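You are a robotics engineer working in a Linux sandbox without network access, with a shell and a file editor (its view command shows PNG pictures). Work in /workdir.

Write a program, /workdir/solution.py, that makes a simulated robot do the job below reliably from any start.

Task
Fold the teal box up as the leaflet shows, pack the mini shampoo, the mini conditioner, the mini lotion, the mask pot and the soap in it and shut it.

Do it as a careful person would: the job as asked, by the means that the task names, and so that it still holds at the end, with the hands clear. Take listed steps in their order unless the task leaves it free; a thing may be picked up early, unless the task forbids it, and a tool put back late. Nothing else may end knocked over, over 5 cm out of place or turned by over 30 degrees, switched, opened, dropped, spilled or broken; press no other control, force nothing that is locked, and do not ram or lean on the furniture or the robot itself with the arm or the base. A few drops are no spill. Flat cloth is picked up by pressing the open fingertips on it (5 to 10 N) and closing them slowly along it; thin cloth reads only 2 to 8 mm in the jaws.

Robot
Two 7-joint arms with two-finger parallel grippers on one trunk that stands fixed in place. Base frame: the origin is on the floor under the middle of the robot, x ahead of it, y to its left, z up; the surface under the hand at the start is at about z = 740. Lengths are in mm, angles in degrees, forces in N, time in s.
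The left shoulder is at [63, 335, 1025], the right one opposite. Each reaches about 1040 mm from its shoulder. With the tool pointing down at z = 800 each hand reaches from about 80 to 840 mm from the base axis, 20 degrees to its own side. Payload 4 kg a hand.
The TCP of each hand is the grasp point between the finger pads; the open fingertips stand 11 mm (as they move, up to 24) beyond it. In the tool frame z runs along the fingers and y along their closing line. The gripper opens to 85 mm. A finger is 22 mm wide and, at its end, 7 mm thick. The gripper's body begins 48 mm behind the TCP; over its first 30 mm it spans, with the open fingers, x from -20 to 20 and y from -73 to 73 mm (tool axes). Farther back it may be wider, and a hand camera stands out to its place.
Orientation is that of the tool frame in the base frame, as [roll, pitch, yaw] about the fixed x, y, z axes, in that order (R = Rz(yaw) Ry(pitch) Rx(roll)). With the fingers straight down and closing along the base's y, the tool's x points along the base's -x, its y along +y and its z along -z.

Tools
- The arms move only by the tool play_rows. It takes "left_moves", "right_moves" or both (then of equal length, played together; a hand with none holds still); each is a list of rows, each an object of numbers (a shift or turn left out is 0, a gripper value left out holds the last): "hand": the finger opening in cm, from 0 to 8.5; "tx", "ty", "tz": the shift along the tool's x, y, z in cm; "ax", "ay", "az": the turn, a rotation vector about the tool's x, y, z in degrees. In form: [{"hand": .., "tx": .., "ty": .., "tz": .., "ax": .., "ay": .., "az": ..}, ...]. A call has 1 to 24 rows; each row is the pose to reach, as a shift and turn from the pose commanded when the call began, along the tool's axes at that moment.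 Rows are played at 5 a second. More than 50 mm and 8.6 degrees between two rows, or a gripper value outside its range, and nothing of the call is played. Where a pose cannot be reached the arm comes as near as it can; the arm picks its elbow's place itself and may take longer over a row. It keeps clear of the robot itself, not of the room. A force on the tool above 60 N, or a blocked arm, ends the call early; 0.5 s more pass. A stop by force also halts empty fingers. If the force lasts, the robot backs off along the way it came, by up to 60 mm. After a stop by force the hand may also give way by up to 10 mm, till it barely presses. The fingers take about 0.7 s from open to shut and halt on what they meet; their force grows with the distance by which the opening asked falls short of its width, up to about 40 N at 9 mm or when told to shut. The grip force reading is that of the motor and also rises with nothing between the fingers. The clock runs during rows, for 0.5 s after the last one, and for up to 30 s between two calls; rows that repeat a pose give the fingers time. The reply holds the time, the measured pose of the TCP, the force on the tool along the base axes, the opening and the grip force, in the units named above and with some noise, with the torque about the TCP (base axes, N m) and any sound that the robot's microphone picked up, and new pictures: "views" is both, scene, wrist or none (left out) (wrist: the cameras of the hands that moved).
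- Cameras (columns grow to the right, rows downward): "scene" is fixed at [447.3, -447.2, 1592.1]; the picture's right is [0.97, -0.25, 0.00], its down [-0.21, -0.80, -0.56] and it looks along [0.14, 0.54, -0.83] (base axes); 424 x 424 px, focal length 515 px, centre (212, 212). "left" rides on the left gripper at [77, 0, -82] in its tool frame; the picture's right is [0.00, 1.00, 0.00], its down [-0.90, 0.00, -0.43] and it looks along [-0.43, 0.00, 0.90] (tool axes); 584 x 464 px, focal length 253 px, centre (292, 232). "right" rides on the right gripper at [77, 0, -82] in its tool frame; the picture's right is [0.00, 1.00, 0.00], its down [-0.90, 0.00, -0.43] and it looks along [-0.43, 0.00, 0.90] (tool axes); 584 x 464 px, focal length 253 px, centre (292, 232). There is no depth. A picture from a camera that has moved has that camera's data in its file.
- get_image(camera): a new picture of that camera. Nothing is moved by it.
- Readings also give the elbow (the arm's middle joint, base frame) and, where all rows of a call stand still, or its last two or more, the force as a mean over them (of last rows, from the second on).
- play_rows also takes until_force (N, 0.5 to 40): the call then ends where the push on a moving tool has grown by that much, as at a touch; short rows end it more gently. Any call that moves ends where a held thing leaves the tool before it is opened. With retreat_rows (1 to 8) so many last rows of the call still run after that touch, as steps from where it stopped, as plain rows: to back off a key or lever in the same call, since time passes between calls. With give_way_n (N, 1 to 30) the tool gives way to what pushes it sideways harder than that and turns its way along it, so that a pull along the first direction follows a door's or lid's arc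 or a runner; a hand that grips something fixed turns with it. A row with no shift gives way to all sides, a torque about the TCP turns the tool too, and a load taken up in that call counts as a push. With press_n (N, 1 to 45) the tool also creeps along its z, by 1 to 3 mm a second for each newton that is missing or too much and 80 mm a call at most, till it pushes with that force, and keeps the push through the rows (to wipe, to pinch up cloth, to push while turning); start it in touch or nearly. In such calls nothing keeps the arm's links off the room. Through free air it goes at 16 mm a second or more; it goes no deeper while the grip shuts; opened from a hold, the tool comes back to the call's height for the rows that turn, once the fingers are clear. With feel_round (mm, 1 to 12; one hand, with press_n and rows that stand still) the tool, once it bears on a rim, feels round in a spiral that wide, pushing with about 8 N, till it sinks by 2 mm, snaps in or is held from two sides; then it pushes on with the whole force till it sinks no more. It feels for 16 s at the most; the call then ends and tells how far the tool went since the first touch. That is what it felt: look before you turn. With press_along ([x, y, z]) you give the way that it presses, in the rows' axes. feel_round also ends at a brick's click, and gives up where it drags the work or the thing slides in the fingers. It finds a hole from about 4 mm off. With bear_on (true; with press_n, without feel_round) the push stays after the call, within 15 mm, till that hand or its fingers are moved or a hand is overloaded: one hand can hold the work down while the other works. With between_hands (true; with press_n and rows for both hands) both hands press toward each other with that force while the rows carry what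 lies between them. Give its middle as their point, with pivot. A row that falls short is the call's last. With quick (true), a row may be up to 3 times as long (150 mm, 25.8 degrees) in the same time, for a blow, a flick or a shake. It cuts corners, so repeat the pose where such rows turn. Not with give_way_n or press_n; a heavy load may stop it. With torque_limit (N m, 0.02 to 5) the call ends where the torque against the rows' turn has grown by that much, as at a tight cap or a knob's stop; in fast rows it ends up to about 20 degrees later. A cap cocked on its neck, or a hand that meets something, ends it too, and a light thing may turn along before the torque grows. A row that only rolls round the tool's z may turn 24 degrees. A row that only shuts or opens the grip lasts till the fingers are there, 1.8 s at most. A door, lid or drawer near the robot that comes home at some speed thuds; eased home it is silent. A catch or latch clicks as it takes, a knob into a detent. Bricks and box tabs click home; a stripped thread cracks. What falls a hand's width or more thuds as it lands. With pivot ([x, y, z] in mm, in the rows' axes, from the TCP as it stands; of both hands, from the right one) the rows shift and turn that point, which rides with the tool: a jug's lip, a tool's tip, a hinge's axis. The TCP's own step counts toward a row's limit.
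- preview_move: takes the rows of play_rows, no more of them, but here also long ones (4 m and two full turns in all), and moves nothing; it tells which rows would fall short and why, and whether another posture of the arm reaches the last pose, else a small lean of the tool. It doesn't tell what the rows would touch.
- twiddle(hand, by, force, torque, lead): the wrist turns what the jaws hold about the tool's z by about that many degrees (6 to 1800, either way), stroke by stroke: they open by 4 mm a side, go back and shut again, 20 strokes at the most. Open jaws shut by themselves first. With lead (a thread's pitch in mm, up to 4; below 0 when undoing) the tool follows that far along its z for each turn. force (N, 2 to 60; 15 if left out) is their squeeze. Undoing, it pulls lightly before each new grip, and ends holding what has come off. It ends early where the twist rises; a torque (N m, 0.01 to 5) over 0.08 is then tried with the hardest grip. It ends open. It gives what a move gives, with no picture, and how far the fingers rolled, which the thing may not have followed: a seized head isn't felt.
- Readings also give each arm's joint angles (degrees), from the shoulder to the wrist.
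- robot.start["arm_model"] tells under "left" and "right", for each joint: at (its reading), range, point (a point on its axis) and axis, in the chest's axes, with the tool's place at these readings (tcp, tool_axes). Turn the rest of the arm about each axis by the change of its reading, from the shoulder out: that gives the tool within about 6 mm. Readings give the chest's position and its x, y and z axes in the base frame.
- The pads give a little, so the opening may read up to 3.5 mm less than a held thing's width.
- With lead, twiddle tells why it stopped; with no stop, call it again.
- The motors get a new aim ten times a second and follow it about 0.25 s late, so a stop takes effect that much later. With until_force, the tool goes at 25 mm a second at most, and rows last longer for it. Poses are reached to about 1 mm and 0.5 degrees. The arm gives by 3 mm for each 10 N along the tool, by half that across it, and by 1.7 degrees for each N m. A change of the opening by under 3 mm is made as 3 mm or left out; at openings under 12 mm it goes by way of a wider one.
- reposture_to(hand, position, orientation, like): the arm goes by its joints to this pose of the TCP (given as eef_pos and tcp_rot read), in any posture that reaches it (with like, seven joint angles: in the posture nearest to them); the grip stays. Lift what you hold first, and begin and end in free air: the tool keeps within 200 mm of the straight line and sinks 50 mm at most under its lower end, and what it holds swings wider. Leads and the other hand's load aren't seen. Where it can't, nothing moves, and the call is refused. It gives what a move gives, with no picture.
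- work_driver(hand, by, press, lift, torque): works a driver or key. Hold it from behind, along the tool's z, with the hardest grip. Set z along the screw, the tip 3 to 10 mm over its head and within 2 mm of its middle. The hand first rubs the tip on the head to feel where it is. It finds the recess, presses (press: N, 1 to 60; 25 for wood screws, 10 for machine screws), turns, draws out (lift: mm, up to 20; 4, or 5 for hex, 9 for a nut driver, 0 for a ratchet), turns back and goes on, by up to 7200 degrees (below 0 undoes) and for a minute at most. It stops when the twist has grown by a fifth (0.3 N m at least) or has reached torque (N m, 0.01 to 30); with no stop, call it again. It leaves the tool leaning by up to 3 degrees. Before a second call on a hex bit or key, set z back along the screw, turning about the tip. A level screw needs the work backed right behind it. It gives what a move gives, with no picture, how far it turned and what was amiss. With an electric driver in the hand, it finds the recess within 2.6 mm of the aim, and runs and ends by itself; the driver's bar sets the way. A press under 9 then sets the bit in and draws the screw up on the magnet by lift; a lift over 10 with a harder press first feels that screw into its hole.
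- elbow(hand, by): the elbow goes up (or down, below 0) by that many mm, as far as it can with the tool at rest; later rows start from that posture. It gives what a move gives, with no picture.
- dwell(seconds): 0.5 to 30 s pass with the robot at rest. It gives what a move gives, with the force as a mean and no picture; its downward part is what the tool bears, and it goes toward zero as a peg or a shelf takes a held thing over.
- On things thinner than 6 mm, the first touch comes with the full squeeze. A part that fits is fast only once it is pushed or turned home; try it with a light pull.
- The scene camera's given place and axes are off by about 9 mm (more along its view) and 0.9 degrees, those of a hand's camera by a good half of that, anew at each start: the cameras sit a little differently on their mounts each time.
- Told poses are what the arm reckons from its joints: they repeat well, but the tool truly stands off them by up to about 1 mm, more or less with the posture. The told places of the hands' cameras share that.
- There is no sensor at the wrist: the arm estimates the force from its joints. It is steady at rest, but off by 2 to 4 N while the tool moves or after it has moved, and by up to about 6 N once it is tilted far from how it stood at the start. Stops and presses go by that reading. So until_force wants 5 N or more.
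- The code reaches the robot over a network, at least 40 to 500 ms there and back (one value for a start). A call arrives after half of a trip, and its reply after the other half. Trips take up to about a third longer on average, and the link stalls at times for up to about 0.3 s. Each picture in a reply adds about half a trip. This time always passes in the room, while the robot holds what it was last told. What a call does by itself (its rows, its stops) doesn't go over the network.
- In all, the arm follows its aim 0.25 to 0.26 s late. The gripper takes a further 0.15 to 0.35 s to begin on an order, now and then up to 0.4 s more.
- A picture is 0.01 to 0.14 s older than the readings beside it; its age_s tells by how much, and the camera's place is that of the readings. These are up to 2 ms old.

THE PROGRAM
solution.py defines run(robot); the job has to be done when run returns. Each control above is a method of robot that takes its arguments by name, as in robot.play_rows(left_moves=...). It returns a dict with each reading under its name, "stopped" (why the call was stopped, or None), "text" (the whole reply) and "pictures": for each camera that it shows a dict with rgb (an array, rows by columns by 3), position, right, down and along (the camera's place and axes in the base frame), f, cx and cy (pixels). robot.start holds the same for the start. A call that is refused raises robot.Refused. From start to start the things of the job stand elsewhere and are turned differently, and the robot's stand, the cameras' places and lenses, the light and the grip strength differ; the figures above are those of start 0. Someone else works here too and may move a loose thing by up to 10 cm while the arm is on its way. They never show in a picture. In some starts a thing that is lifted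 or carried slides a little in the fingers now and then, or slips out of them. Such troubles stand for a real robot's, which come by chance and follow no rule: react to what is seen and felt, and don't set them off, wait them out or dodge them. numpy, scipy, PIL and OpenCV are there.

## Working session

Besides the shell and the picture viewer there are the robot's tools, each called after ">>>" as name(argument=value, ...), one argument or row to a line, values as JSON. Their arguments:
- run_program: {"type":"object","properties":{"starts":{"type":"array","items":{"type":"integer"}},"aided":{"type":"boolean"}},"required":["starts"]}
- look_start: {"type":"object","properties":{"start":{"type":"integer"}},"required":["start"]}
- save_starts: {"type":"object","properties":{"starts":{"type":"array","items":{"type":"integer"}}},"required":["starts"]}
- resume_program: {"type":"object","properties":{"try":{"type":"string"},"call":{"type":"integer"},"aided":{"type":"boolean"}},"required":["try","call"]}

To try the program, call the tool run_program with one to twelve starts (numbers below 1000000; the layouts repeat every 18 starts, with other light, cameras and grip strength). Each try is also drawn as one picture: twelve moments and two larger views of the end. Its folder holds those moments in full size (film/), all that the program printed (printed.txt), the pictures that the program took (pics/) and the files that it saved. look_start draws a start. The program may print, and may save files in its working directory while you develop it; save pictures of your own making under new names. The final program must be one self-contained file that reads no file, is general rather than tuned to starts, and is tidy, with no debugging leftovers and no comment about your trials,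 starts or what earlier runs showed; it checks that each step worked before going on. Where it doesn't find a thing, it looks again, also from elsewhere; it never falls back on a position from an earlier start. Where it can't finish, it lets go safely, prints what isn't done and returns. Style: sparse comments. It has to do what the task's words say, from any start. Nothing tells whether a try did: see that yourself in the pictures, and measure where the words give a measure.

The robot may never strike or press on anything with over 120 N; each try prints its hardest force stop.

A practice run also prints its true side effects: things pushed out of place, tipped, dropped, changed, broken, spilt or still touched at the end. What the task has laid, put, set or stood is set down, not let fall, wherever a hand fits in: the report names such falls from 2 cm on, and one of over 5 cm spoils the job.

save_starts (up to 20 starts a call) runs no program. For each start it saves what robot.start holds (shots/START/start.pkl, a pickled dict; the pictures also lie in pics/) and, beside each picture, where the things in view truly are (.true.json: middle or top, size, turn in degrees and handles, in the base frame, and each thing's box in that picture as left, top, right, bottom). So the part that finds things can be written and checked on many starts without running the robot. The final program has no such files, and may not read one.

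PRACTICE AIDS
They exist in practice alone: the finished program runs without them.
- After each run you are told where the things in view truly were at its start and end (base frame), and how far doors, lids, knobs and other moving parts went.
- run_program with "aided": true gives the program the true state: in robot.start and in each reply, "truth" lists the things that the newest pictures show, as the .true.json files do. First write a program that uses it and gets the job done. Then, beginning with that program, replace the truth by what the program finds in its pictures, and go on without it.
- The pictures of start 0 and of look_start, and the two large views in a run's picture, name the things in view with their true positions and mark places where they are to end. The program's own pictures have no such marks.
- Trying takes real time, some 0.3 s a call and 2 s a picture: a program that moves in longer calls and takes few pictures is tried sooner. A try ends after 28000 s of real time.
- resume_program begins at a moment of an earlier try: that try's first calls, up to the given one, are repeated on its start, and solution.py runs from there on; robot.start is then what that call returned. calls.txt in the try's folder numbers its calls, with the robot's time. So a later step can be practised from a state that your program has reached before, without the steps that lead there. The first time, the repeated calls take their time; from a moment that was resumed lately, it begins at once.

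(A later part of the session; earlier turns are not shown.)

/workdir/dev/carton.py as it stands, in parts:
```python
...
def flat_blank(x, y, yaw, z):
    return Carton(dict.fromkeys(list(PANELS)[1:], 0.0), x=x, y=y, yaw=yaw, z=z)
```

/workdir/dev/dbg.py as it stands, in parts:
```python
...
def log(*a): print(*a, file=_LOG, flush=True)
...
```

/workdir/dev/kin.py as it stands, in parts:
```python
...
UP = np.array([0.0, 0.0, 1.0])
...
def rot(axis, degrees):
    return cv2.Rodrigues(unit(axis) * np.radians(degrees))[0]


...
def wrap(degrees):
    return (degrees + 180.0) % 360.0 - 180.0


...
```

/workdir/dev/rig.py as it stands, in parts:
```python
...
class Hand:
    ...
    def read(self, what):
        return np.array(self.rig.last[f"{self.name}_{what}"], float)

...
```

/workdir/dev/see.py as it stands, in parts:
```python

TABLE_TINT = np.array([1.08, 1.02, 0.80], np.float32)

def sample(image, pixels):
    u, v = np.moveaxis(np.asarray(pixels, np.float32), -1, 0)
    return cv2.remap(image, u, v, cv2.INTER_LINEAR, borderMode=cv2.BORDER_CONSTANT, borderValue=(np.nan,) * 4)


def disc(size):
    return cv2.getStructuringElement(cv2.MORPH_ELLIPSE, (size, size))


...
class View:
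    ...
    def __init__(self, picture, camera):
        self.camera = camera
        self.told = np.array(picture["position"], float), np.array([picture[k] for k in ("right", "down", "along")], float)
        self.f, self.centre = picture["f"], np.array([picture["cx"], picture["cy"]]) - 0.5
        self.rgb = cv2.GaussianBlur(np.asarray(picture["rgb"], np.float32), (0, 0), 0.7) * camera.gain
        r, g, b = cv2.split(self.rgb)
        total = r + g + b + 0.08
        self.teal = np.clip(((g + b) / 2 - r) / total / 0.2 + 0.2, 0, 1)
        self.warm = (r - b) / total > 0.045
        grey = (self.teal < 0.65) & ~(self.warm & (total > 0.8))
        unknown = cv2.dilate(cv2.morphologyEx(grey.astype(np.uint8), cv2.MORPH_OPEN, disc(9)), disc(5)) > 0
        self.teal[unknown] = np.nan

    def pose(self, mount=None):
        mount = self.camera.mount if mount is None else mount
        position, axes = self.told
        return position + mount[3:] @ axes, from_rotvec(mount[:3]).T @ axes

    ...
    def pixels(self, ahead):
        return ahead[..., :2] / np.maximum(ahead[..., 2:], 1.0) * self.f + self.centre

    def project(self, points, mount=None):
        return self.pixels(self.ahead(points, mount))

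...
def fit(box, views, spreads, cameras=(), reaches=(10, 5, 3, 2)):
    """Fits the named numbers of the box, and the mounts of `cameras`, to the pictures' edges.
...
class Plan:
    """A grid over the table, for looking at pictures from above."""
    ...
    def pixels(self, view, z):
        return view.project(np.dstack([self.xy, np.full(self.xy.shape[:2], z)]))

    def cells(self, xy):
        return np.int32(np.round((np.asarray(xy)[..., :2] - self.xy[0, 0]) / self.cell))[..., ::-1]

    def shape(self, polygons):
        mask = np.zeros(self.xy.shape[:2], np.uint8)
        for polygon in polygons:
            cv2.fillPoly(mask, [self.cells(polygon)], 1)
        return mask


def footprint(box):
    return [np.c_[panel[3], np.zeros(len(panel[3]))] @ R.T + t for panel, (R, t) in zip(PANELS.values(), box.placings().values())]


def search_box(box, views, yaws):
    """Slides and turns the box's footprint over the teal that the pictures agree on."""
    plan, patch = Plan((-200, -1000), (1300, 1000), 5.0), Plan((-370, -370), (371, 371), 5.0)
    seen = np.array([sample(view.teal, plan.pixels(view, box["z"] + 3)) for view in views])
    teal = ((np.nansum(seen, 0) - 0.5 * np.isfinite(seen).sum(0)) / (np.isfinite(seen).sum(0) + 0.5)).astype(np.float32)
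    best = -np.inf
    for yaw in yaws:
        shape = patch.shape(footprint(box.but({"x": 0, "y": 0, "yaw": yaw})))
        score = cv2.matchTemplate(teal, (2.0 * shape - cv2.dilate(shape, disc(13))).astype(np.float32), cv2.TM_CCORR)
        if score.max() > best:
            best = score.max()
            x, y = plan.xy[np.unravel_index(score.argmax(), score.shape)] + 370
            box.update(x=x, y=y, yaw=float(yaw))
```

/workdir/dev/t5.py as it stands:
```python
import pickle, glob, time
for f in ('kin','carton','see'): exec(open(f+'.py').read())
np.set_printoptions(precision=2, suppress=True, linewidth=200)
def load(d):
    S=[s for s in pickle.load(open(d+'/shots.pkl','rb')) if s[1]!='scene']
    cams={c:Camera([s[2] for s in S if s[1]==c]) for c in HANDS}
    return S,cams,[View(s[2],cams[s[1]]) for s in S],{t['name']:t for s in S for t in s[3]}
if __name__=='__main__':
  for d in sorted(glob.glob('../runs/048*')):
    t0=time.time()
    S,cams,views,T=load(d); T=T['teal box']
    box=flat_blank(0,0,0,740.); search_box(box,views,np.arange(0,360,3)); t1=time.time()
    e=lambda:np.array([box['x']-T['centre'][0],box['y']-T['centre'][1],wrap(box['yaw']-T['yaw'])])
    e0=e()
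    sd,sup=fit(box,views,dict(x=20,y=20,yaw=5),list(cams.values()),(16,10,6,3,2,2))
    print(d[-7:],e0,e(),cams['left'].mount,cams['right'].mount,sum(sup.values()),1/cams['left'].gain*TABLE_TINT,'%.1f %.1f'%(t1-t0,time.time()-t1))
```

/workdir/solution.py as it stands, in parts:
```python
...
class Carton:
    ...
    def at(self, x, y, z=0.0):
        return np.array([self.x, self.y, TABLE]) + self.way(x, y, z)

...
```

```bash
cd /workdir/dev; sed -i 's/TABLE_TINT = np.array(\[1.08, 1.02, 0.80\]/TABLE_TINT = np.array([1.07, 1.0, 0.82]/; s|/ total / 0.2 + 0.2, 0, 1)|/ total / 0.18 + 0.25, 0, 1)|' see.py; python3 t5.py | cut -c1-150; cat > t6.py <<'E'
exec(open('t5.py').read().split("if __name__")[0])
rows=[]
for d in sorted(glob.glob('../runs/048*')):
    S,cams,views,T=load(d); b=T['teal box']
    box=flat_blank(*b['centre'][:2],b['yaw'],740.); fit(box,views,dict(x=20,y=20,yaw=5),list(cams.values()),(16,10,6,3,2,2))
    row=[]
    for n in ('mini shampoo','mini conditioner','mini lotion','mask pot','soap'):
        t=T[n]; c=np.array(t['centre']); R=rot(UP,t['yaw'])
        X,Y=np.meshgrid(np.arange(-30,30,.6),np.arange(-50,50,.6)); P=c+np.dstack([X,Y,X*0])@R.T
        cand=[]
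        for v in views:
            uv=v.project(P)
            if uv.min()>0 and uv[...,0].max()<583 and uv[...,1].max()<280: cand.append((np.linalg.norm((v.pose()[0]-c)[:2])/(v.pose()[0]-c)[2],sample(v.rgb,uv)))
        cand.sort(key=lambda a:a[0]); row+=[cand[0][1],cand[-1][1]]
    rows.append(np.hstack(row))
im=np.vstack(rows); np.save('/workdir/pics/items.npy',im)
cv2.imwrite('/workdir/pics/v.png',np.clip(np.hstack([im[:668],np.vstack([im[668:],np.zeros((167,1000,3))])])*190,0,255).astype(np.uint8)[...,::-1])
E
python3 t6.py
```

```text
_start0 [-2.  0. -1.] [-0.25  0.29  0.09] [-0.3  -0.13  0.08  0.57  0.13 -4.98] [ 0.03 -0.08  0.39 -3.89  2.76  0.06] [2050. 2131.] [196. 187. 155.] 0
start11 [-3.  0.  0.] [ 0.24  0.34 -0.48] [ 0.19  0.22  0.64  1.04 -2.82 -4.18] [-0.06 -0.38  0.16  3.04  1.08 -5.83] [1921. 2067.] [174. 164. 137.] 0
start12 [-2.  0.  1.] [0.21 1.82 0.3 ] [-0.02  0.51  0.05  1.52 -1.8  -9.94] [-0.24 -0.47  0.06 -0.54  1.23 -1.23] [1926. 2040.] [171. 161. 134.] 0.3 
start14 [5. 2. 1.] [0.96 0.36 0.36] [-0.08 -0.42  0.14 -3.67 -5.55  4.45] [ 0.56 -0.29 -0.3   1.2   1.57 -0.31] [1931. 2024.] [169. 155. 127.] 0.3 0.8
start16 [-1.  4.  0.] [ 0.59 -1.24  0.07] [ -0.39  -0.02  -0.28   2.06   2.36 -12.3 ] [ 0.06 -0.06 -0.54 -3.57 -3.6   4.69] [2234. 2305.] [250. 234. 1
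start17 [-2.  3.  1.] [-1.76  0.62  0.14] [-0.34  0.01 -0.22 -0.33  2.59 -5.64] [-0.25 -0.27 -0.32  1.14  1.72 -1.56] [2068. 2164.] [189. 183. 168.] 0
_start3 [-3. -1.  2.] [-0.31  0.16  0.46] [-0.36 -0.35 -0.43  1.32  1.64 -8.76] [-0.38 -0.2   0.15 -0.45  1.01 -4.11] [2168. 2271.] [155. 140. 109.] 0Traceback (most recent call last):
  File "/workdir/dev/t6.py", line 14, in <module>
    cand.sort(key=lambda a:a[0]); row+=[cand[0][1],cand[-1][1]]
                                        ~~~~^^^
IndexError: list index out of range
```

View /workdir/pics/v.png

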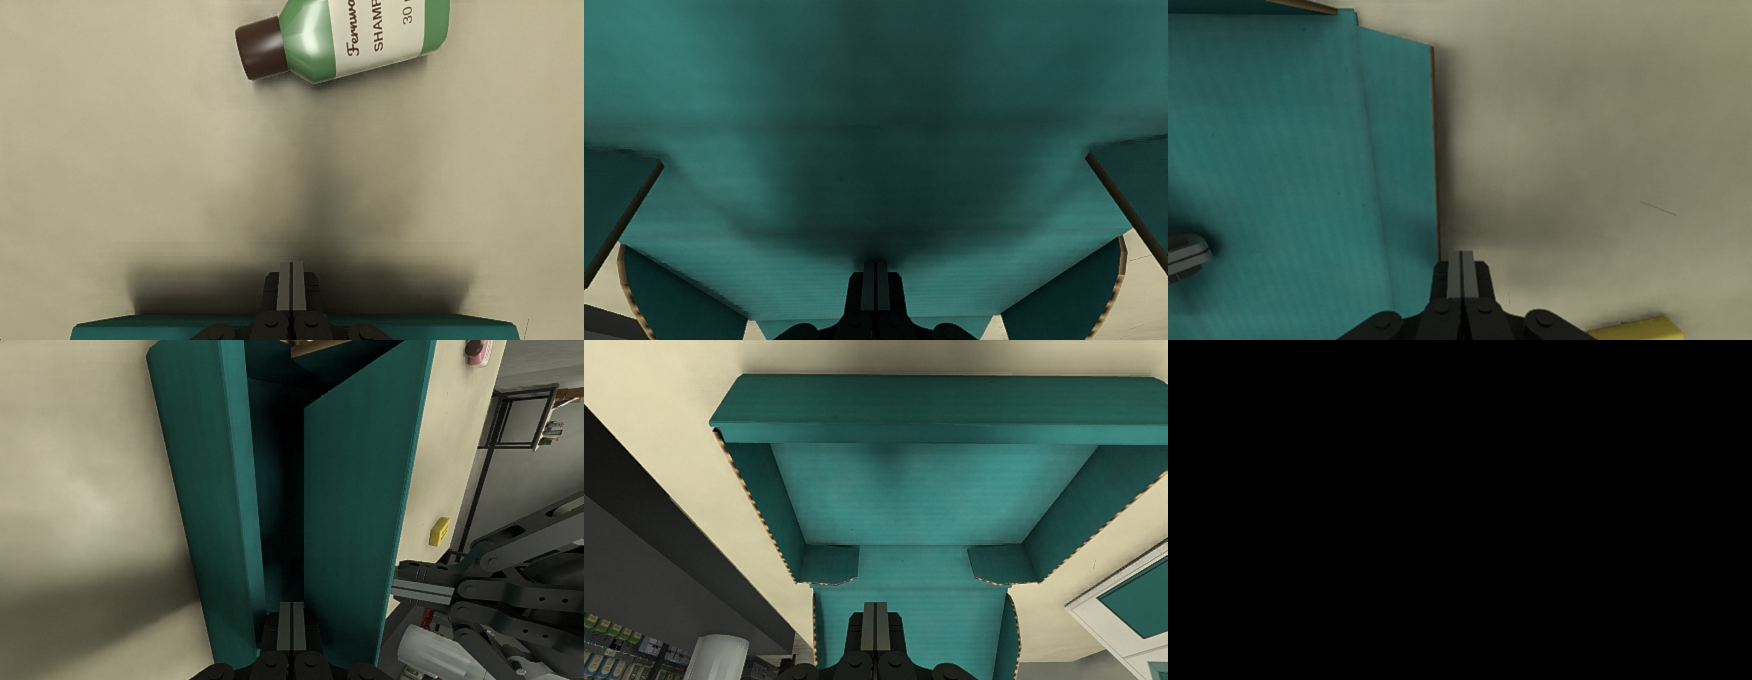

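```bash
cd /workdir/dev; sed -i 's/        cand.sort(key/        print(d[-7:],n,c,len(cand)) if len(cand)<2 else 0; cand=cand or [(0,np.zeros((167,100,3)))]; cand.sort(key/' t6.py; python3 t6.py
```

```text
_start0 mini shampoo [619. 455. 750.] 1
start11 mini conditioner [757. 440. 750.] 1
start16 mini shampoo [617. 510. 750.] 0
start17 mini lotion [ 602. -453.  750.] 1
```

View /workdir/pics/v.png

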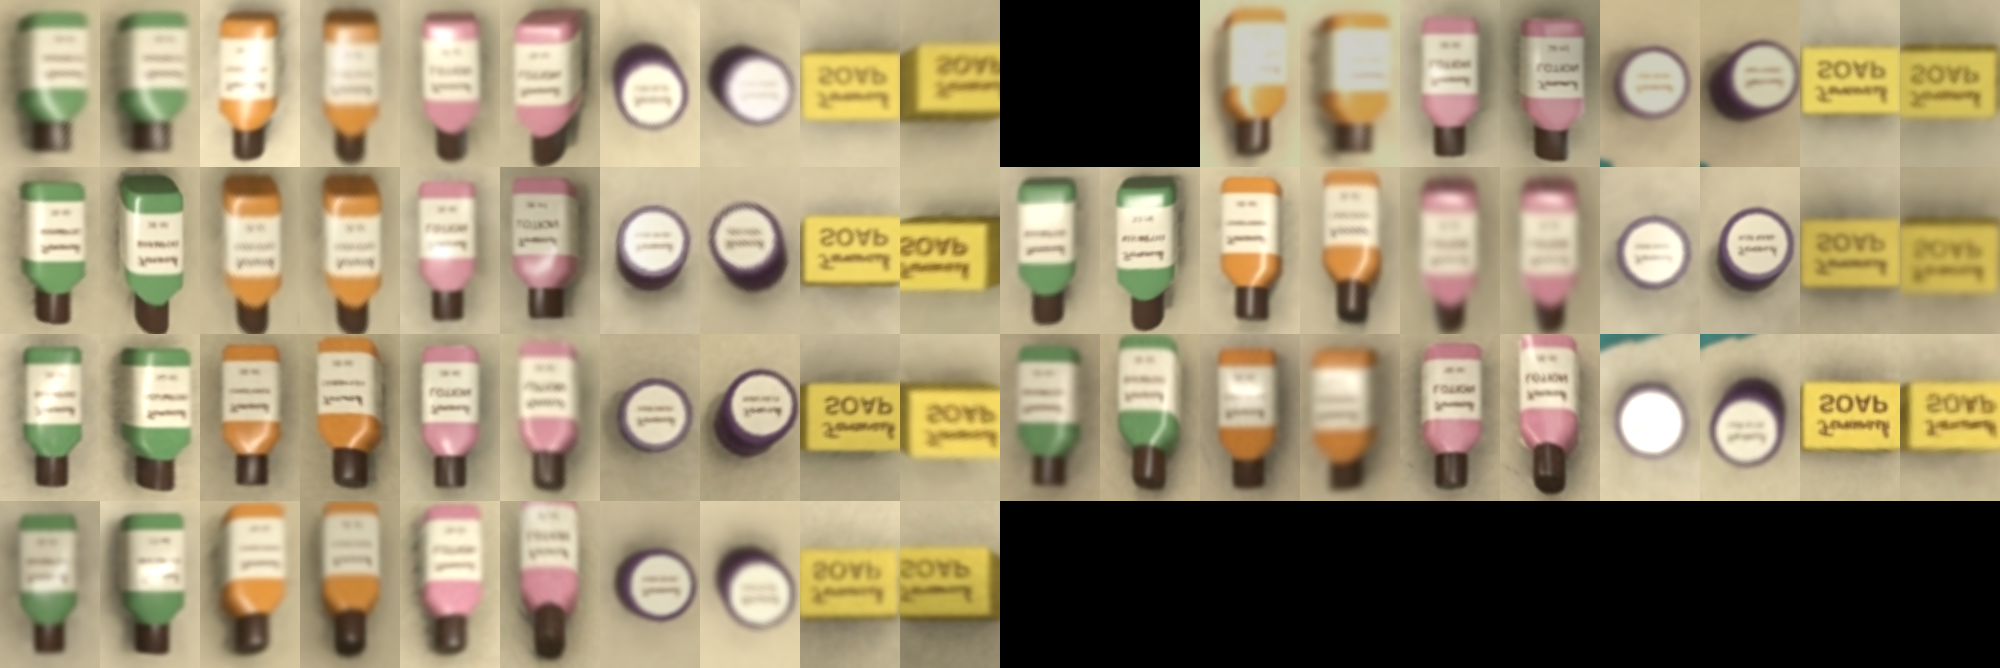

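```bash
cd /workdir/dev; cat > items.py <<'E'


def bar(x0, x1, half0, half1=None):
    return np.array([(x0, -half0), (x1, -(half1 or half0)), (x1, half1 or half0), (x0, half0)], float)


def circle(radius):
    turn = np.radians(np.arange(0, 360, 15))
    return radius * np.c_[np.cos(turn), np.sin(turn)]


BOTTLE = dict(length=82, width=34, grip=-9, period=360, paint=[bar(-41, -32, 16), bar(6, 14, 17), bar(14, 24, 17, 9)],
              label=[bar(-31, 5, 14)], cap=[bar(25, 41, 9)])
POT = dict(length=43, width=43, grip=0, period=1, paint=[circle(22)], label=[circle(16)], cap=[])
SOAP = dict(length=60, width=40, grip=0, period=180, paint=[bar(-30, 30, 20)], label=[], cap=[])


class Item:
    """A thing to pack. Its x runs along its length (toward a bottle's cap); `hue` is taken against the table's colour."""

    def __init__(self, name, kind, hue, leeway):
        self.name, self.hue, self.leeway = name, hue, leeway
        self.__dict__.update(kind)
        self.xy, self.yaw = None, 0.0

    def outline(self, margin=0.0, xy=None, yaw=None):
        corners = bar(-self.length / 2 - margin, self.length / 2 + margin, self.width / 2 + margin)
        return corners @ rot(UP, self.yaw if yaw is None else yaw)[:2, :2].T + (self.xy if xy is None else xy)

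    def colours(self, view):
        """How much each pixel looks like this thing's paint, and like a dark cap."""
        logs = np.log((view.rgb + 0.05) / (TABLE_TINT + 0.05))
        a, b = logs[..., 0] - logs[..., 1], logs[..., 2] - logs[..., 1]
        off = wrap(np.degrees(np.arctan2(b, a)) - self.hue) / self.leeway
        paint = np.clip((np.hypot(a, b) - 0.16) / 0.16, 0, 1) * np.exp(-off ** 4)
        cap = np.clip((-0.6 - logs[..., 1]) / 0.3, 0, 1) * np.clip(a / 0.1, 0, 1)
        return np.dstack([paint, cap]).astype(np.float32)

    def template(self, cell, yaw):
        patch = Plan((-60, -60), (60.1, 60.1), cell)
        paint, label, cap = (patch.shape([p @ rot(UP, yaw)[:2, :2].T for p in part]) for part in (self.paint, self.label, self.cap))
        whole = paint | label | cap
        paint = paint & ~label
        around = cv2.dilate(whole, disc(int(10 / cell) * 2 + 1)) - whole + label * bool(self.cap)
        share = 0.3 * bool(self.cap)
        return np.dstack([(1 - share) * (paint / paint.sum() - around / around.sum()), share * cap / max(cap.sum(), 1)]).astype(np.float32)

    def match(self, maps, plan, z, yaws):
        seen = np.array([sample(colours, plan.pixels(view, z)) for view, colours in maps])
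        mean = cv2.GaussianBlur(np.nansum(seen, 0) / np.maximum(np.isfinite(seen).sum(0), 1).astype(np.float32), (0, 0), 2.0 / plan.cell)
        best = (-1.0, None, 0.0)
        for yaw in yaws:
            score = cv2.matchTemplate(mean, self.template(plan.cell, yaw), cv2.TM_CCORR)
            if score.max() > best[0]:
                best = (score.max(), plan.xy[np.unravel_index(score.argmax(), score.shape)] + 60, float(yaw))
        return best

    def find(self, views, z, low, high):
        """Looks for the thing, lying at level z, between two corners; tells how well it was seen, from 0 to 1."""
        maps = [(view, np.where(view.clear[..., None], self.colours(view), np.nan)) for view in views]
        score, xy, yaw = self.match(maps, Plan(np.array(low) - 60, np.array(high) + 60, 3.0), z + 11, np.arange(0, self.period, 15))
        xy = np.round(xy)
        score, xy, yaw = self.match(maps, Plan(xy - 69, xy + 70, 1.0), z + 11, yaw + np.arange(-12, 13, 2) * (self.period > 1))
        if score > 0.25:
            self.xy, self.yaw = xy, yaw
        return score


def wanted_items():
    return [Item("mini shampoo", BOTTLE, 212, 20), Item("mini conditioner", BOTTLE, 302, 16), Item("mini lotion", BOTTLE, 38, 18),
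            Item("mask pot", POT, 70, 20), Item("soap", SOAP, 272, 15)]
E
python3 - <<'E'
s=open('see.py').read()
s=s.replace("""        self.teal[unknown] = np.nan
""","""        self.teal[unknown] = np.nan
        self.clear = np.ones(total.shape, bool)
        self.clear[270:] = ~unknown[270:] | (total[270:] > 1.2)
        self.clear[420:] = False
""")
open('see.py','w').write(s)
E
cat > t7.py <<'E'
exec(open('t5.py').read().split("if __name__")[0]); exec(open('items.py').read())
mos=[]
for d in sorted(glob.glob('../runs/048*')):
    S,cams,views,T=load(d); b=T['teal box']
    box=flat_blank(*b['centre'][:2],b['yaw'],740.); fit(box,views,dict(x=20,y=20,yaw=5),list(cams.values()),(16,10,6,3,2,2))
    out=d[-7:]; t0=time.time()
    for it in wanted_items():
        t=T[it.name]; c=np.array(t['centre']); ty=t['yaw']+(90 if it.cap else 0)
        err=lambda s:' %.2f(%.0f,%.0f,%.0f)'%(s,*(it.xy-c[:2]),(it.yaw-ty+it.period/2)%it.period-it.period/2) if it.xy is not None else ' %.2f none'%s
        out+=' |'+err(it.find(views,740,(150,-700),(950,700)))
        cand=[(np.linalg.norm(v.pose()[0]-c),k) for k,v in enumerate(views) if (abs(v.project(c)-[292,140])<[240,110]).all()]
        if cand: out+=err(it.find([views[min(cand)[1]]],740,c[:2]-130,c[:2]+130))
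    print(out,'%.1f'%(time.time()-t0))
    plan=Plan((50,-750),(1050,750),3.)
    im=np.array([np.where(sample(v.clear.astype(np.float32),plan.pixels(v,740))[...,None]>.9,sample(v.rgb,plan.pixels(v,740)),np.nan) for v in views])
    import warnings; warnings.simplefilter('ignore')
    im=np.clip(np.nan_to_num(np.nanmedian(im,0))*190,0,255).astype(np.uint8)[::-1,::-1].copy()
    for x in range(100,1050,100): cv2.putText(im,'- %d'%x,(0,int((1050-x)/3)+3),0,.35,(255,0,0))
    mos.append(im)
mos.append(mos[0]*0)
cv2.imwrite('/workdir/pics/v.png',np.vstack([np.hstack(mos[:4]),np.hstack(mos[4:])])[...,::-1])
E
python3 t7.py
```

```text
_start0 | 0.46(2,0,3) | 0.53(453,139,-124) 0.59(0,2,2) | 0.58(4,0,0) 0.66(6,0,0) | 0.23 none 0.28(-2,1,0) | 0.74(0,1,2) 0.81(2,0,2) 4.3
start11 | 0.58(2,2,0) 0.78(2,1,-2) | 0.53(6,6,1) 0.65(5,6,1) | 0.59(-3,2,0) 0.61(-4,1,0) | 0.22 none 0.25 none | 0.71(-1,1,-2) 0.74(0,0,-2) 4.2
start12 | 0.59(-1,1,2) 0.64(-4,-2,2) | 0.66(5,1,2) 0.77(6,2,2) | 0.64(1,-3,-1) 0.67(1,-1,-1) | 0.25(2,2,0) 0.41(3,2,0) | 0.67(0,-1,-2) 0.75(0,0,1) 4.1
start14 | 0.59(1,0,1) 0.74(1,-1,-3) | 0.64(7,-3,1) 0.72(7,-1,1) | 0.66(6,-6,0) 0.71(9,-9,0) | 0.22 none 0.38(7,2,0) | 0.75(0,-2,-3) 0.78(1,-2,-3) 4.2
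start16 | 0.30(302,120,109) | 0.56(545,150,80) 0.54(0,3,1) | 0.65(3,0,1) 0.76(4,1,1) | 0.13 none 0.29(3,0,0) | 0.73(2,0,1) 0.84(1,1,1) 4.2
start17 | 0.60(1,1,0) 0.67(3,0,0) | 0.56(0,5,0) 0.56(0,4,2) | 0.53(2,-4,-1) 0.55(2,-6,-1) | 0.23 none 0.42(1,-1,0) | 0.70(-1,-2,4) 0.83(-1,-1,0) 3.4
_start3 | 0.56(2,3,-2) 0.74(3,1,-2) | 0.72(0,2,-1) 0.76(1,1,-1) | 0.70(4,-3,0) 0.80(4,-3,0) | 0.18 none 0.31(-3,0,0) | 0.69(-1,-1,2) 0.64(0,4,1) 3.5
```

View /workdir/pics/v.png

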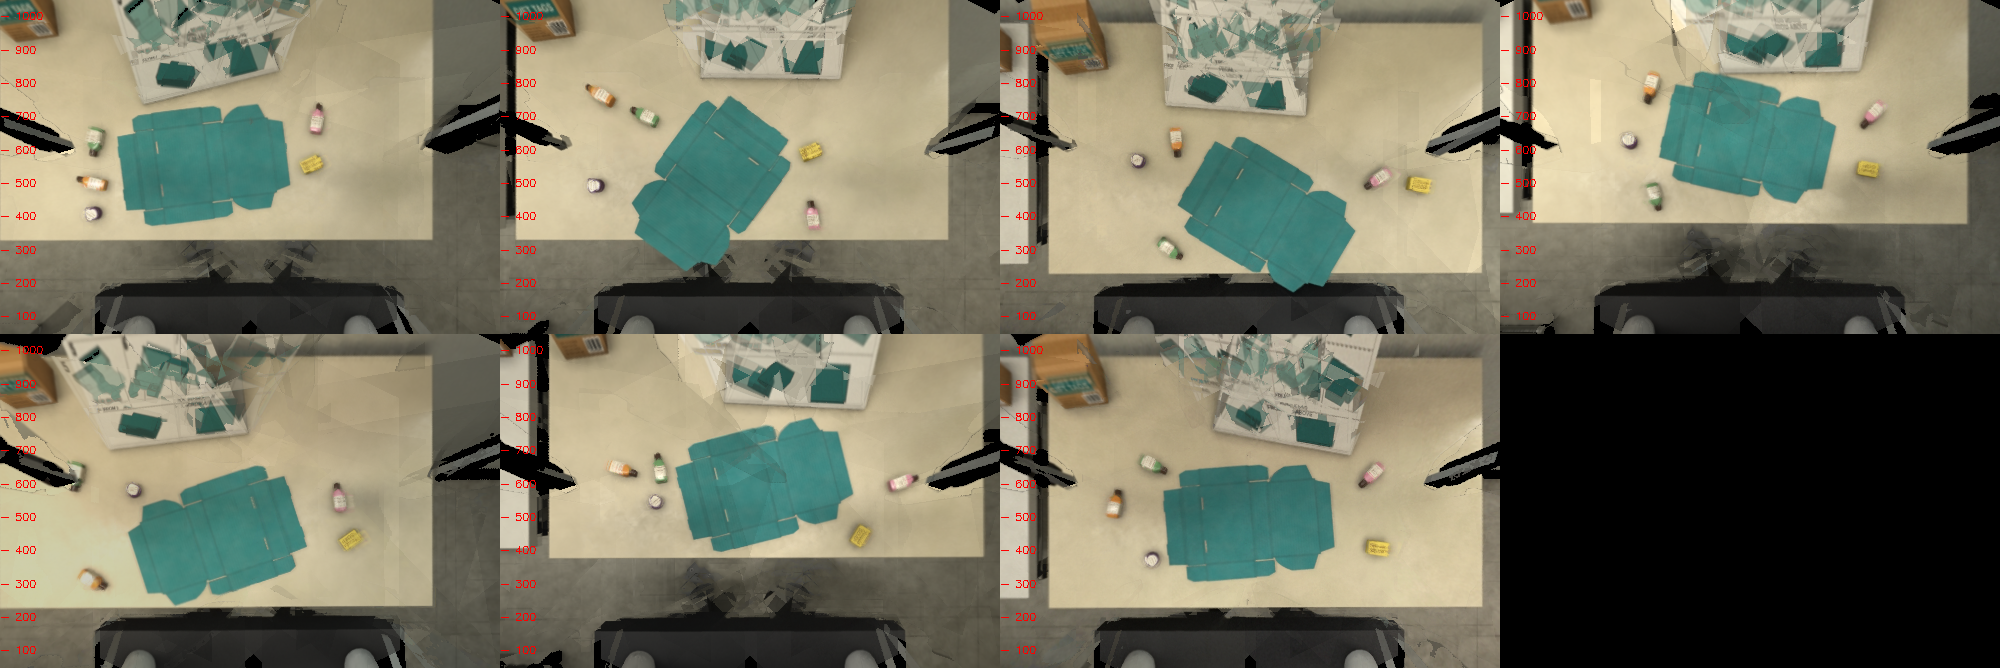

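```bash
cd /workdir/dev; python3 - <<'E'
s=open('see.py').read()
s=s.replace("""        self.clear = np.ones(total.shape, bool)
        self.clear[270:] = ~unknown[270:] | (total[270:] > 1.2)
        self.clear[420:] = False
""","""        parts = cv2.connectedComponents(unknown[250:].astype(np.uint8))[1]
        self.clear = np.ones(total.shape, bool)
        self.clear[250:] = cv2.dilate(np.isin(parts, parts[-1][parts[-1] > 0]).astype(np.uint8), disc(9)) == 0
        logs = np.log((self.rgb + 0.05) / (TABLE_TINT + 0.05))
        self.light = logs[..., 1]
        self.tint = logs[..., 0] - self.light + 1j * (logs[..., 2] - self.light)
""")
s=s.replace("""        self.warm = (r - b) / total > 0.045
        grey = (self.teal < 0.65) & ~(self.warm & (total > 0.8))
""","""        grey = (self.teal < 0.65) & (((r - b) / total < 0.04) | (total < 0.8))
""")
s=s.replace("""    def cells(self, xy):""","""    def layers(self, views, images, z):
        return np.array([sample(np.where(view.clear.reshape(view.clear.shape + (1,) * (image.ndim - 2)), image, np.nan).astype(np.float32),
                                self.pixels(view, z)) for view, image in zip(views, images)])

    def mean(self, views, images, z):
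        seen = self.layers(views, images, z)
        return (np.nansum(seen, 0) / np.maximum(np.isfinite(seen).sum(0), 1)).astype(np.float32)

    def cells(self, xy):""")
s=s.replace("""    seen = np.array([sample(view.teal, plan.pixels(view, box["z"] + 3)) for view in views])
    teal = ((np.nansum(seen, 0) - 0.5 * np.isfinite(seen).sum(0)) / (np.isfinite(seen).sum(0) + 0.5)).astype(np.float32)
""","""    teal = plan.mean(views, [view.teal - 0.5 for view in views], box["z"] + 3)
""")
open('see.py','w').write(s)
s=open('items.py').read()
a=s.index('    def colours'); b=s.index('def wanted_items')
s=s[:a]+'''    def colours(self, view):
        """How much each pixel looks like this thing's paint, like a dark cap, and unlike table, label or box."""
        off = wrap(np.degrees(np.angle(view.tint)) - self.hue) / self.leeway
        paint = np.clip(np.abs(view.tint) / 0.14 - 1, 0, 1) * np.exp(-off ** 4)
        cap = np.clip(-view.light / 0.3 - 2, 0, 1) * np.clip(view.tint.real / 0.1, 0, 1)
        teal = (np.abs(wrap(np.degrees(np.angle(view.tint)) - 172)) < 18) & (np.abs(view.tint) > 0.3)
        return np.dstack([paint, cap, np.clip(np.abs(view.tint) / 0.14 - 1.3, 0, 1) * ~teal])

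    def template(self, cell, yaw):
        patch = Plan((-60, -60), (60.1, 60.1), cell)
        paint, label, cap = (patch.shape([p @ rot(UP, yaw)[:2, :2].T for p in part]) for part in (self.paint, self.label, self.cap))
        whole, paint = paint | label | cap, paint & ~label
        plain = cv2.dilate(whole, disc(int(10 / cell) * 2 + 1)) - whole + label * bool(self.cap)
        share = 0.3 * bool(self.cap)
        return np.dstack([(1 - share) * paint / paint.sum(), share * cap / max(cap.sum(), 1), -0.9 * plain / plain.sum()]).astype(np.float32)

    def match(self, views, maps, plan, z, yaws):
        mean = cv2.GaussianBlur(plan.mean(views, maps, z + 15), (0, 0), 1.5 / plan.cell)
        best = (-1.0, None, 0.0)
        for yaw in yaws:
            score = cv2.matchTemplate(mean, self.template(plan.cell, yaw), cv2.TM_CCORR) / self.full
            if score.max() > best[0]:
                best = (score.max(), plan.xy[np.unravel_index(score.argmax(), score.shape)] + 60, float(yaw))
        return best

    def find(self, views, z, low, high):
        """Looks for the thing, lying at level z, between two corners; tells how well it was seen, from 0 to 1."""
        maps = [self.colours(view) for view in views]
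        _, xy, yaw = self.match(views, maps, Plan(np.array(low) - 60, np.array(high) + 60, 3.0), z, np.arange(0, self.period, 15))
        score, xy, yaw = self.match(views, maps, Plan(xy - 69, xy + 70, 1.0), z, yaw + np.arange(-12, 13, 2) * (self.period > 1))
        if score > 0.3:
            self.xy, self.yaw = xy, yaw
        return score


'''+s[b:]
s=s.replace("period=360,","period=360, full=0.7,").replace("period=1,","period=1, full=0.45,").replace("period=180,","period=180, full=0.8,").replace("paint=[circle(22)], label=[circle(16)]","paint=[circle(22)], label=[circle(17)]").replace('POT, 70, 20','POT, 70, 24')
s+='''

class Table:
    """Where the table top is bare (the blank and the things to pack aside), and where something else stands on it."""

    def __init__(self, views, box, items):
        self.plan = plan = Plan((0, -900), (1200, 900), 4.0)
        ours = cv2.dilate(plan.shape(footprint(box) + [item.outline(10) for item in items if item.xy is not None]), disc(5))
        bare = [(np.abs(view.tint) < 0.085) & (view.light - np.percentile(view.light[:270], 80) > -0.4) for view in views]
        top = (plan.mean(views, bare, box["z"]) > 0.55).astype(np.uint8)
        top = cv2.morphologyEx(cv2.morphologyEx(top | ours, cv2.MORPH_CLOSE, disc(3)), cv2.MORPH_OPEN, disc(9))
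        parts = cv2.connectedComponents(top)[1]
        top = parts == parts[tuple(plan.cells(box.at(0, 0))[::-1])]
        across = (top & (ours == 0))[:, np.abs(plan.xy[0, :, 1]) < 500].mean(1)
        self.edge = plan.xy[np.argmax(across > 0.25), 0, 0]
        before = plan.xy[..., 0] < self.edge + 12
        self.bare, self.taken = top & ~before, ~top & ~before
'''
open('items.py','w').write(s)
s=open('t7.py').read()
s=s.replace("for it in wanted_items():","its=wanted_items()\n    for it in its:")
a=s.index("    plan=Plan((50"); b=s.index("    mos.append(im)")
s=s[:a]+"""    tb=Table(views,box,its); plan=tb.plan
    im=np.clip(plan.mean(views,[v.rgb for v in views],740)*190,0,255).astype(np.uint8); im[tb.taken,0]=255; im[~tb.taken&~tb.bare,2]=160
    im=im[::-1,::-1].copy(); cv2.putText(im,'%d'%tb.edge,(0,280),0,.6,(255,255,0))
"""+s[b:]
open('t7.py','w').write(s)
E
python3 t7.py
```

```text
_start0 | 0.76(0,-3,3) | 0.74(449,136,-124) 0.88(0,0,-2) | 0.93(2,0,0) 0.98(3,0,0) | 0.61(-1,-1,0) 0.81(-1,0,0) | 1.00(0,0,0) 1.08(1,1,0) 4.1
start11 | 0.90(0,1,0) 1.14(-1,1,-2) | 0.77(3,4,1) 0.94(2,3,1) | 0.92(-2,1,0) 0.96(-2,1,0) | 0.69(0,1,0) 0.90(-1,2,0) | 0.96(-1,0,-3) 1.00(-1,0,-2) 3.9
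start12 | 0.93(0,1,2) 0.96(-1,0,2) | 0.95(3,1,-2) 1.13(4,1,0) | 1.02(1,-1,-1) 1.06(0,-1,-1) | 0.79(1,2,0) 1.30(2,2,0) | 0.94(0,1,1) 1.01(0,2,1) 3.8
start14 | 0.91(1,-1,1) 1.11(1,0,-1) | 0.95(5,-3,1) 1.06(4,-3,1) | 1.01(4,-4,0) 1.07(6,-6,0) | 0.69(3,1,0) 1.18(5,1,0) | 0.99(-1,-2,-3) 1.04(-1,-2,-3) 4.2
start16 | 0.54(-1,1,5) | 0.72(537,140,80) 0.84(1,0,1) | 1.05(2,1,1) 1.14(2,1,0) | 0.44(1,0,0) 1.04(2,0,0) | 0.99(2,1,1) 1.11(1,1,1) 4.4
start17 | 0.95(0,1,0) 1.03(0,1,0) | 0.87(-1,4,0) 0.81(-3,3,2) | 0.89(1,-2,-1) 0.88(1,-3,-1) | 0.78(-1,0,0) 1.32(0,-1,0) | 0.95(-1,-2,4) 1.10(0,-1,0) 4.1
_start3 | 0.92(1,2,-2) 1.11(0,2,-2) | 1.04(-1,0,-1) 1.11(0,1,-1) | 1.08(2,-2,0) 1.17(2,-2,0) | 0.53(-1,0,0) 1.08(-2,0,0) | 0.95(0,-1,2) 0.83(1,6,1) 3.8
```

View /workdir/pics/v.png

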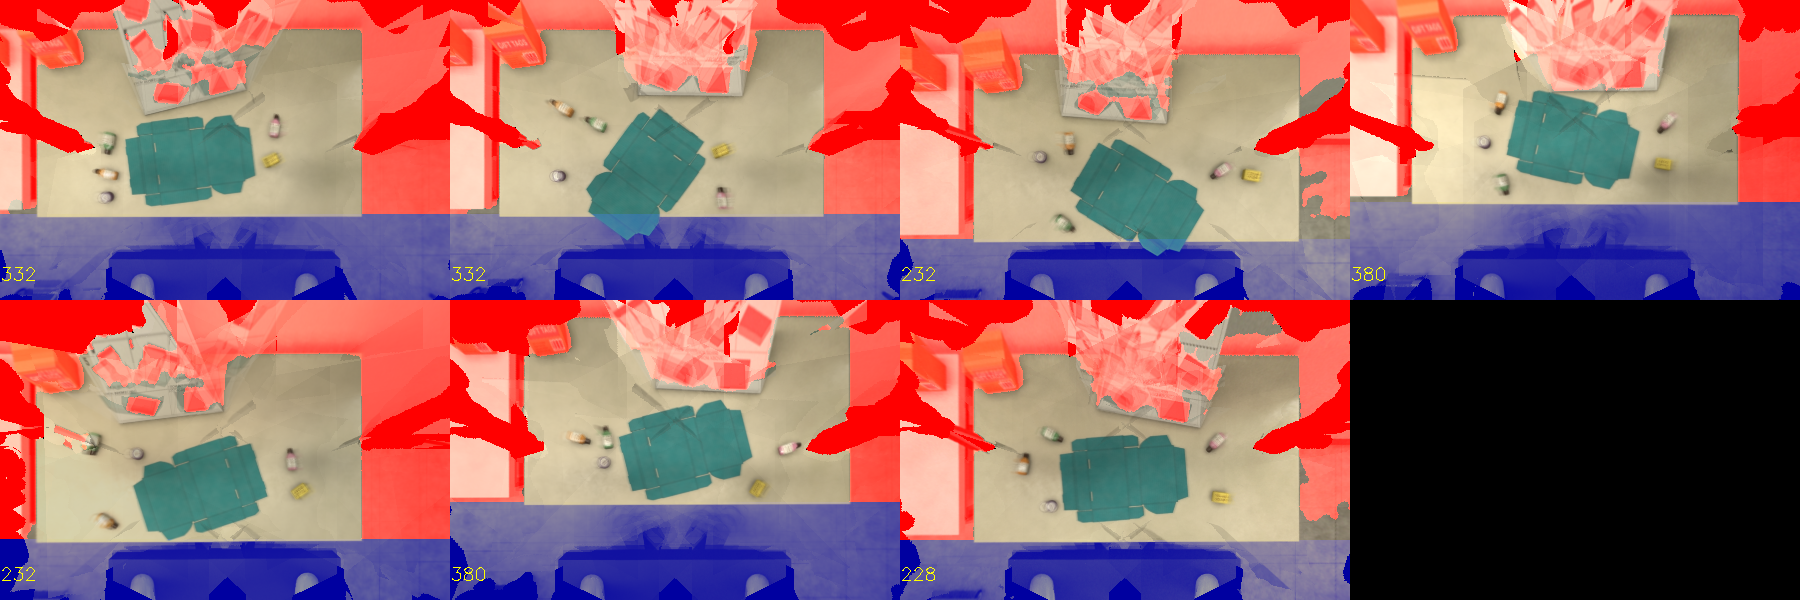

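```bash
cd /workdir/dev; python3 - <<'E'
s=open('items.py').read()
s=s.replace("np.clip(np.abs(view.tint) / 0.14 - 1.3, 0, 1) * ~teal])","np.clip(np.abs(view.tint) / 0.14 - 1.3, 0, 1) * ~teal - 0.7])")
s=s.replace("score = cv2.matchTemplate(mean, self.template(plan.cell, yaw), cv2.TM_CCORR) / self.full","score = (cv2.matchTemplate(mean, self.template(plan.cell, yaw), cv2.TM_CCORR) - 0.9 * 0.7) / self.full")
a=s.index("        bare = [(np.abs"); b=s.index("        parts = cv2.connectedComponents(top)")
s=s[:a]+'''        plain = [(np.abs(view.tint) < 0.1) & (view.light - np.percentile(view.light[:270], 80) > -0.45) for view in views]
        rough = [cv2.morphologyEx(cv2.GaussianBlur(view.light, (0, 0), 0.8), cv2.MORPH_GRADIENT, disc(5)) > 0.085 for view in views]
        top = (plan.mean(views, plain, box["z"]) > 0.55) & (plan.mean(views, rough, box["z"]) < 0.4)
        top = cv2.morphologyEx(top.astype(np.uint8) | ours, cv2.MORPH_OPEN, disc(11))
'''+s[b:]
s=s.replace("item.outline(10)","item.outline(16)")
s=s.replace("""        top = parts == parts[tuple(plan.cells(box.at(0, 0))[::-1])]
""","""        top = parts == parts[tuple(plan.cells(box.at(0, 0))[::-1])]
        others, sizes = cv2.connectedComponentsWithStats((~top).astype(np.uint8))[1:3]
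        top |= sizes[others, cv2.CC_STAT_AREA] < 250
""")
s=s.replace("np.argmax(across > 0.25), 0, 0]","np.argmax(across > 0.25), 0, 0] - 4")
open('items.py','w').write(s)
E
python3 t7.py
```

```text
_start0 | 0.76(0,-3,3) | 0.74(449,136,-124) 0.88(0,0,-2) | 0.93(2,0,0) 0.98(3,0,0) | 0.61(-1,-1,0) 0.81(-1,0,0) | 1.00(0,0,0) 1.08(1,1,0) 4.0
start11 | 0.90(0,1,0) 1.14(-1,1,-2) | 0.77(3,4,1) 0.94(2,3,1) | 0.92(-2,1,0) 0.96(-2,1,0) | 0.69(0,1,0) 0.90(-1,2,0) | 0.96(-1,0,-3) 1.00(-1,0,-2) 3.8
start12 | 0.93(0,1,2) 0.96(-1,0,2) | 0.95(3,1,-2) 1.13(4,1,0) | 1.02(1,-1,-1) 1.06(0,-1,-1) | 0.79(1,2,0) 1.30(2,2,0) | 0.94(0,1,1) 1.01(0,2,1) 4.0
start14 | 0.91(1,-1,1) 1.11(1,0,-1) | 0.95(5,-3,1) 1.06(4,-3,1) | 1.01(4,-4,0) 1.07(6,-6,0) | 0.69(3,1,0) 1.18(5,1,0) | 0.99(-1,-2,-3) 1.04(-1,-2,-3) 4.4
start16 | 0.54(-1,1,5) | 0.72(537,140,80) 0.84(1,0,1) | 1.05(2,1,1) 1.14(2,1,0) | 0.44(1,0,0) 1.04(2,0,0) | 0.99(2,1,1) 1.11(1,1,1) 4.2
start17 | 0.95(0,1,0) 1.03(0,1,0) | 0.87(-1,4,0) 0.53(16,-12,-51) | 0.89(1,-2,-1) 0.87(1,-3,-1) | 0.78(-1,0,0) 1.32(0,-1,0) | 0.95(-1,-2,4) 1.10(0,-1,0) 4.5
_start3 | 0.92(1,2,-2) 1.11(0,2,-2) | 1.04(-1,0,-1) 1.11(0,1,-1) | 1.08(2,-2,0) 1.12(2,-2,4) | 0.53(-1,0,0) 1.08(-2,0,0) | 0.95(0,-1,2) 0.62(1,8,1) 4.2
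```

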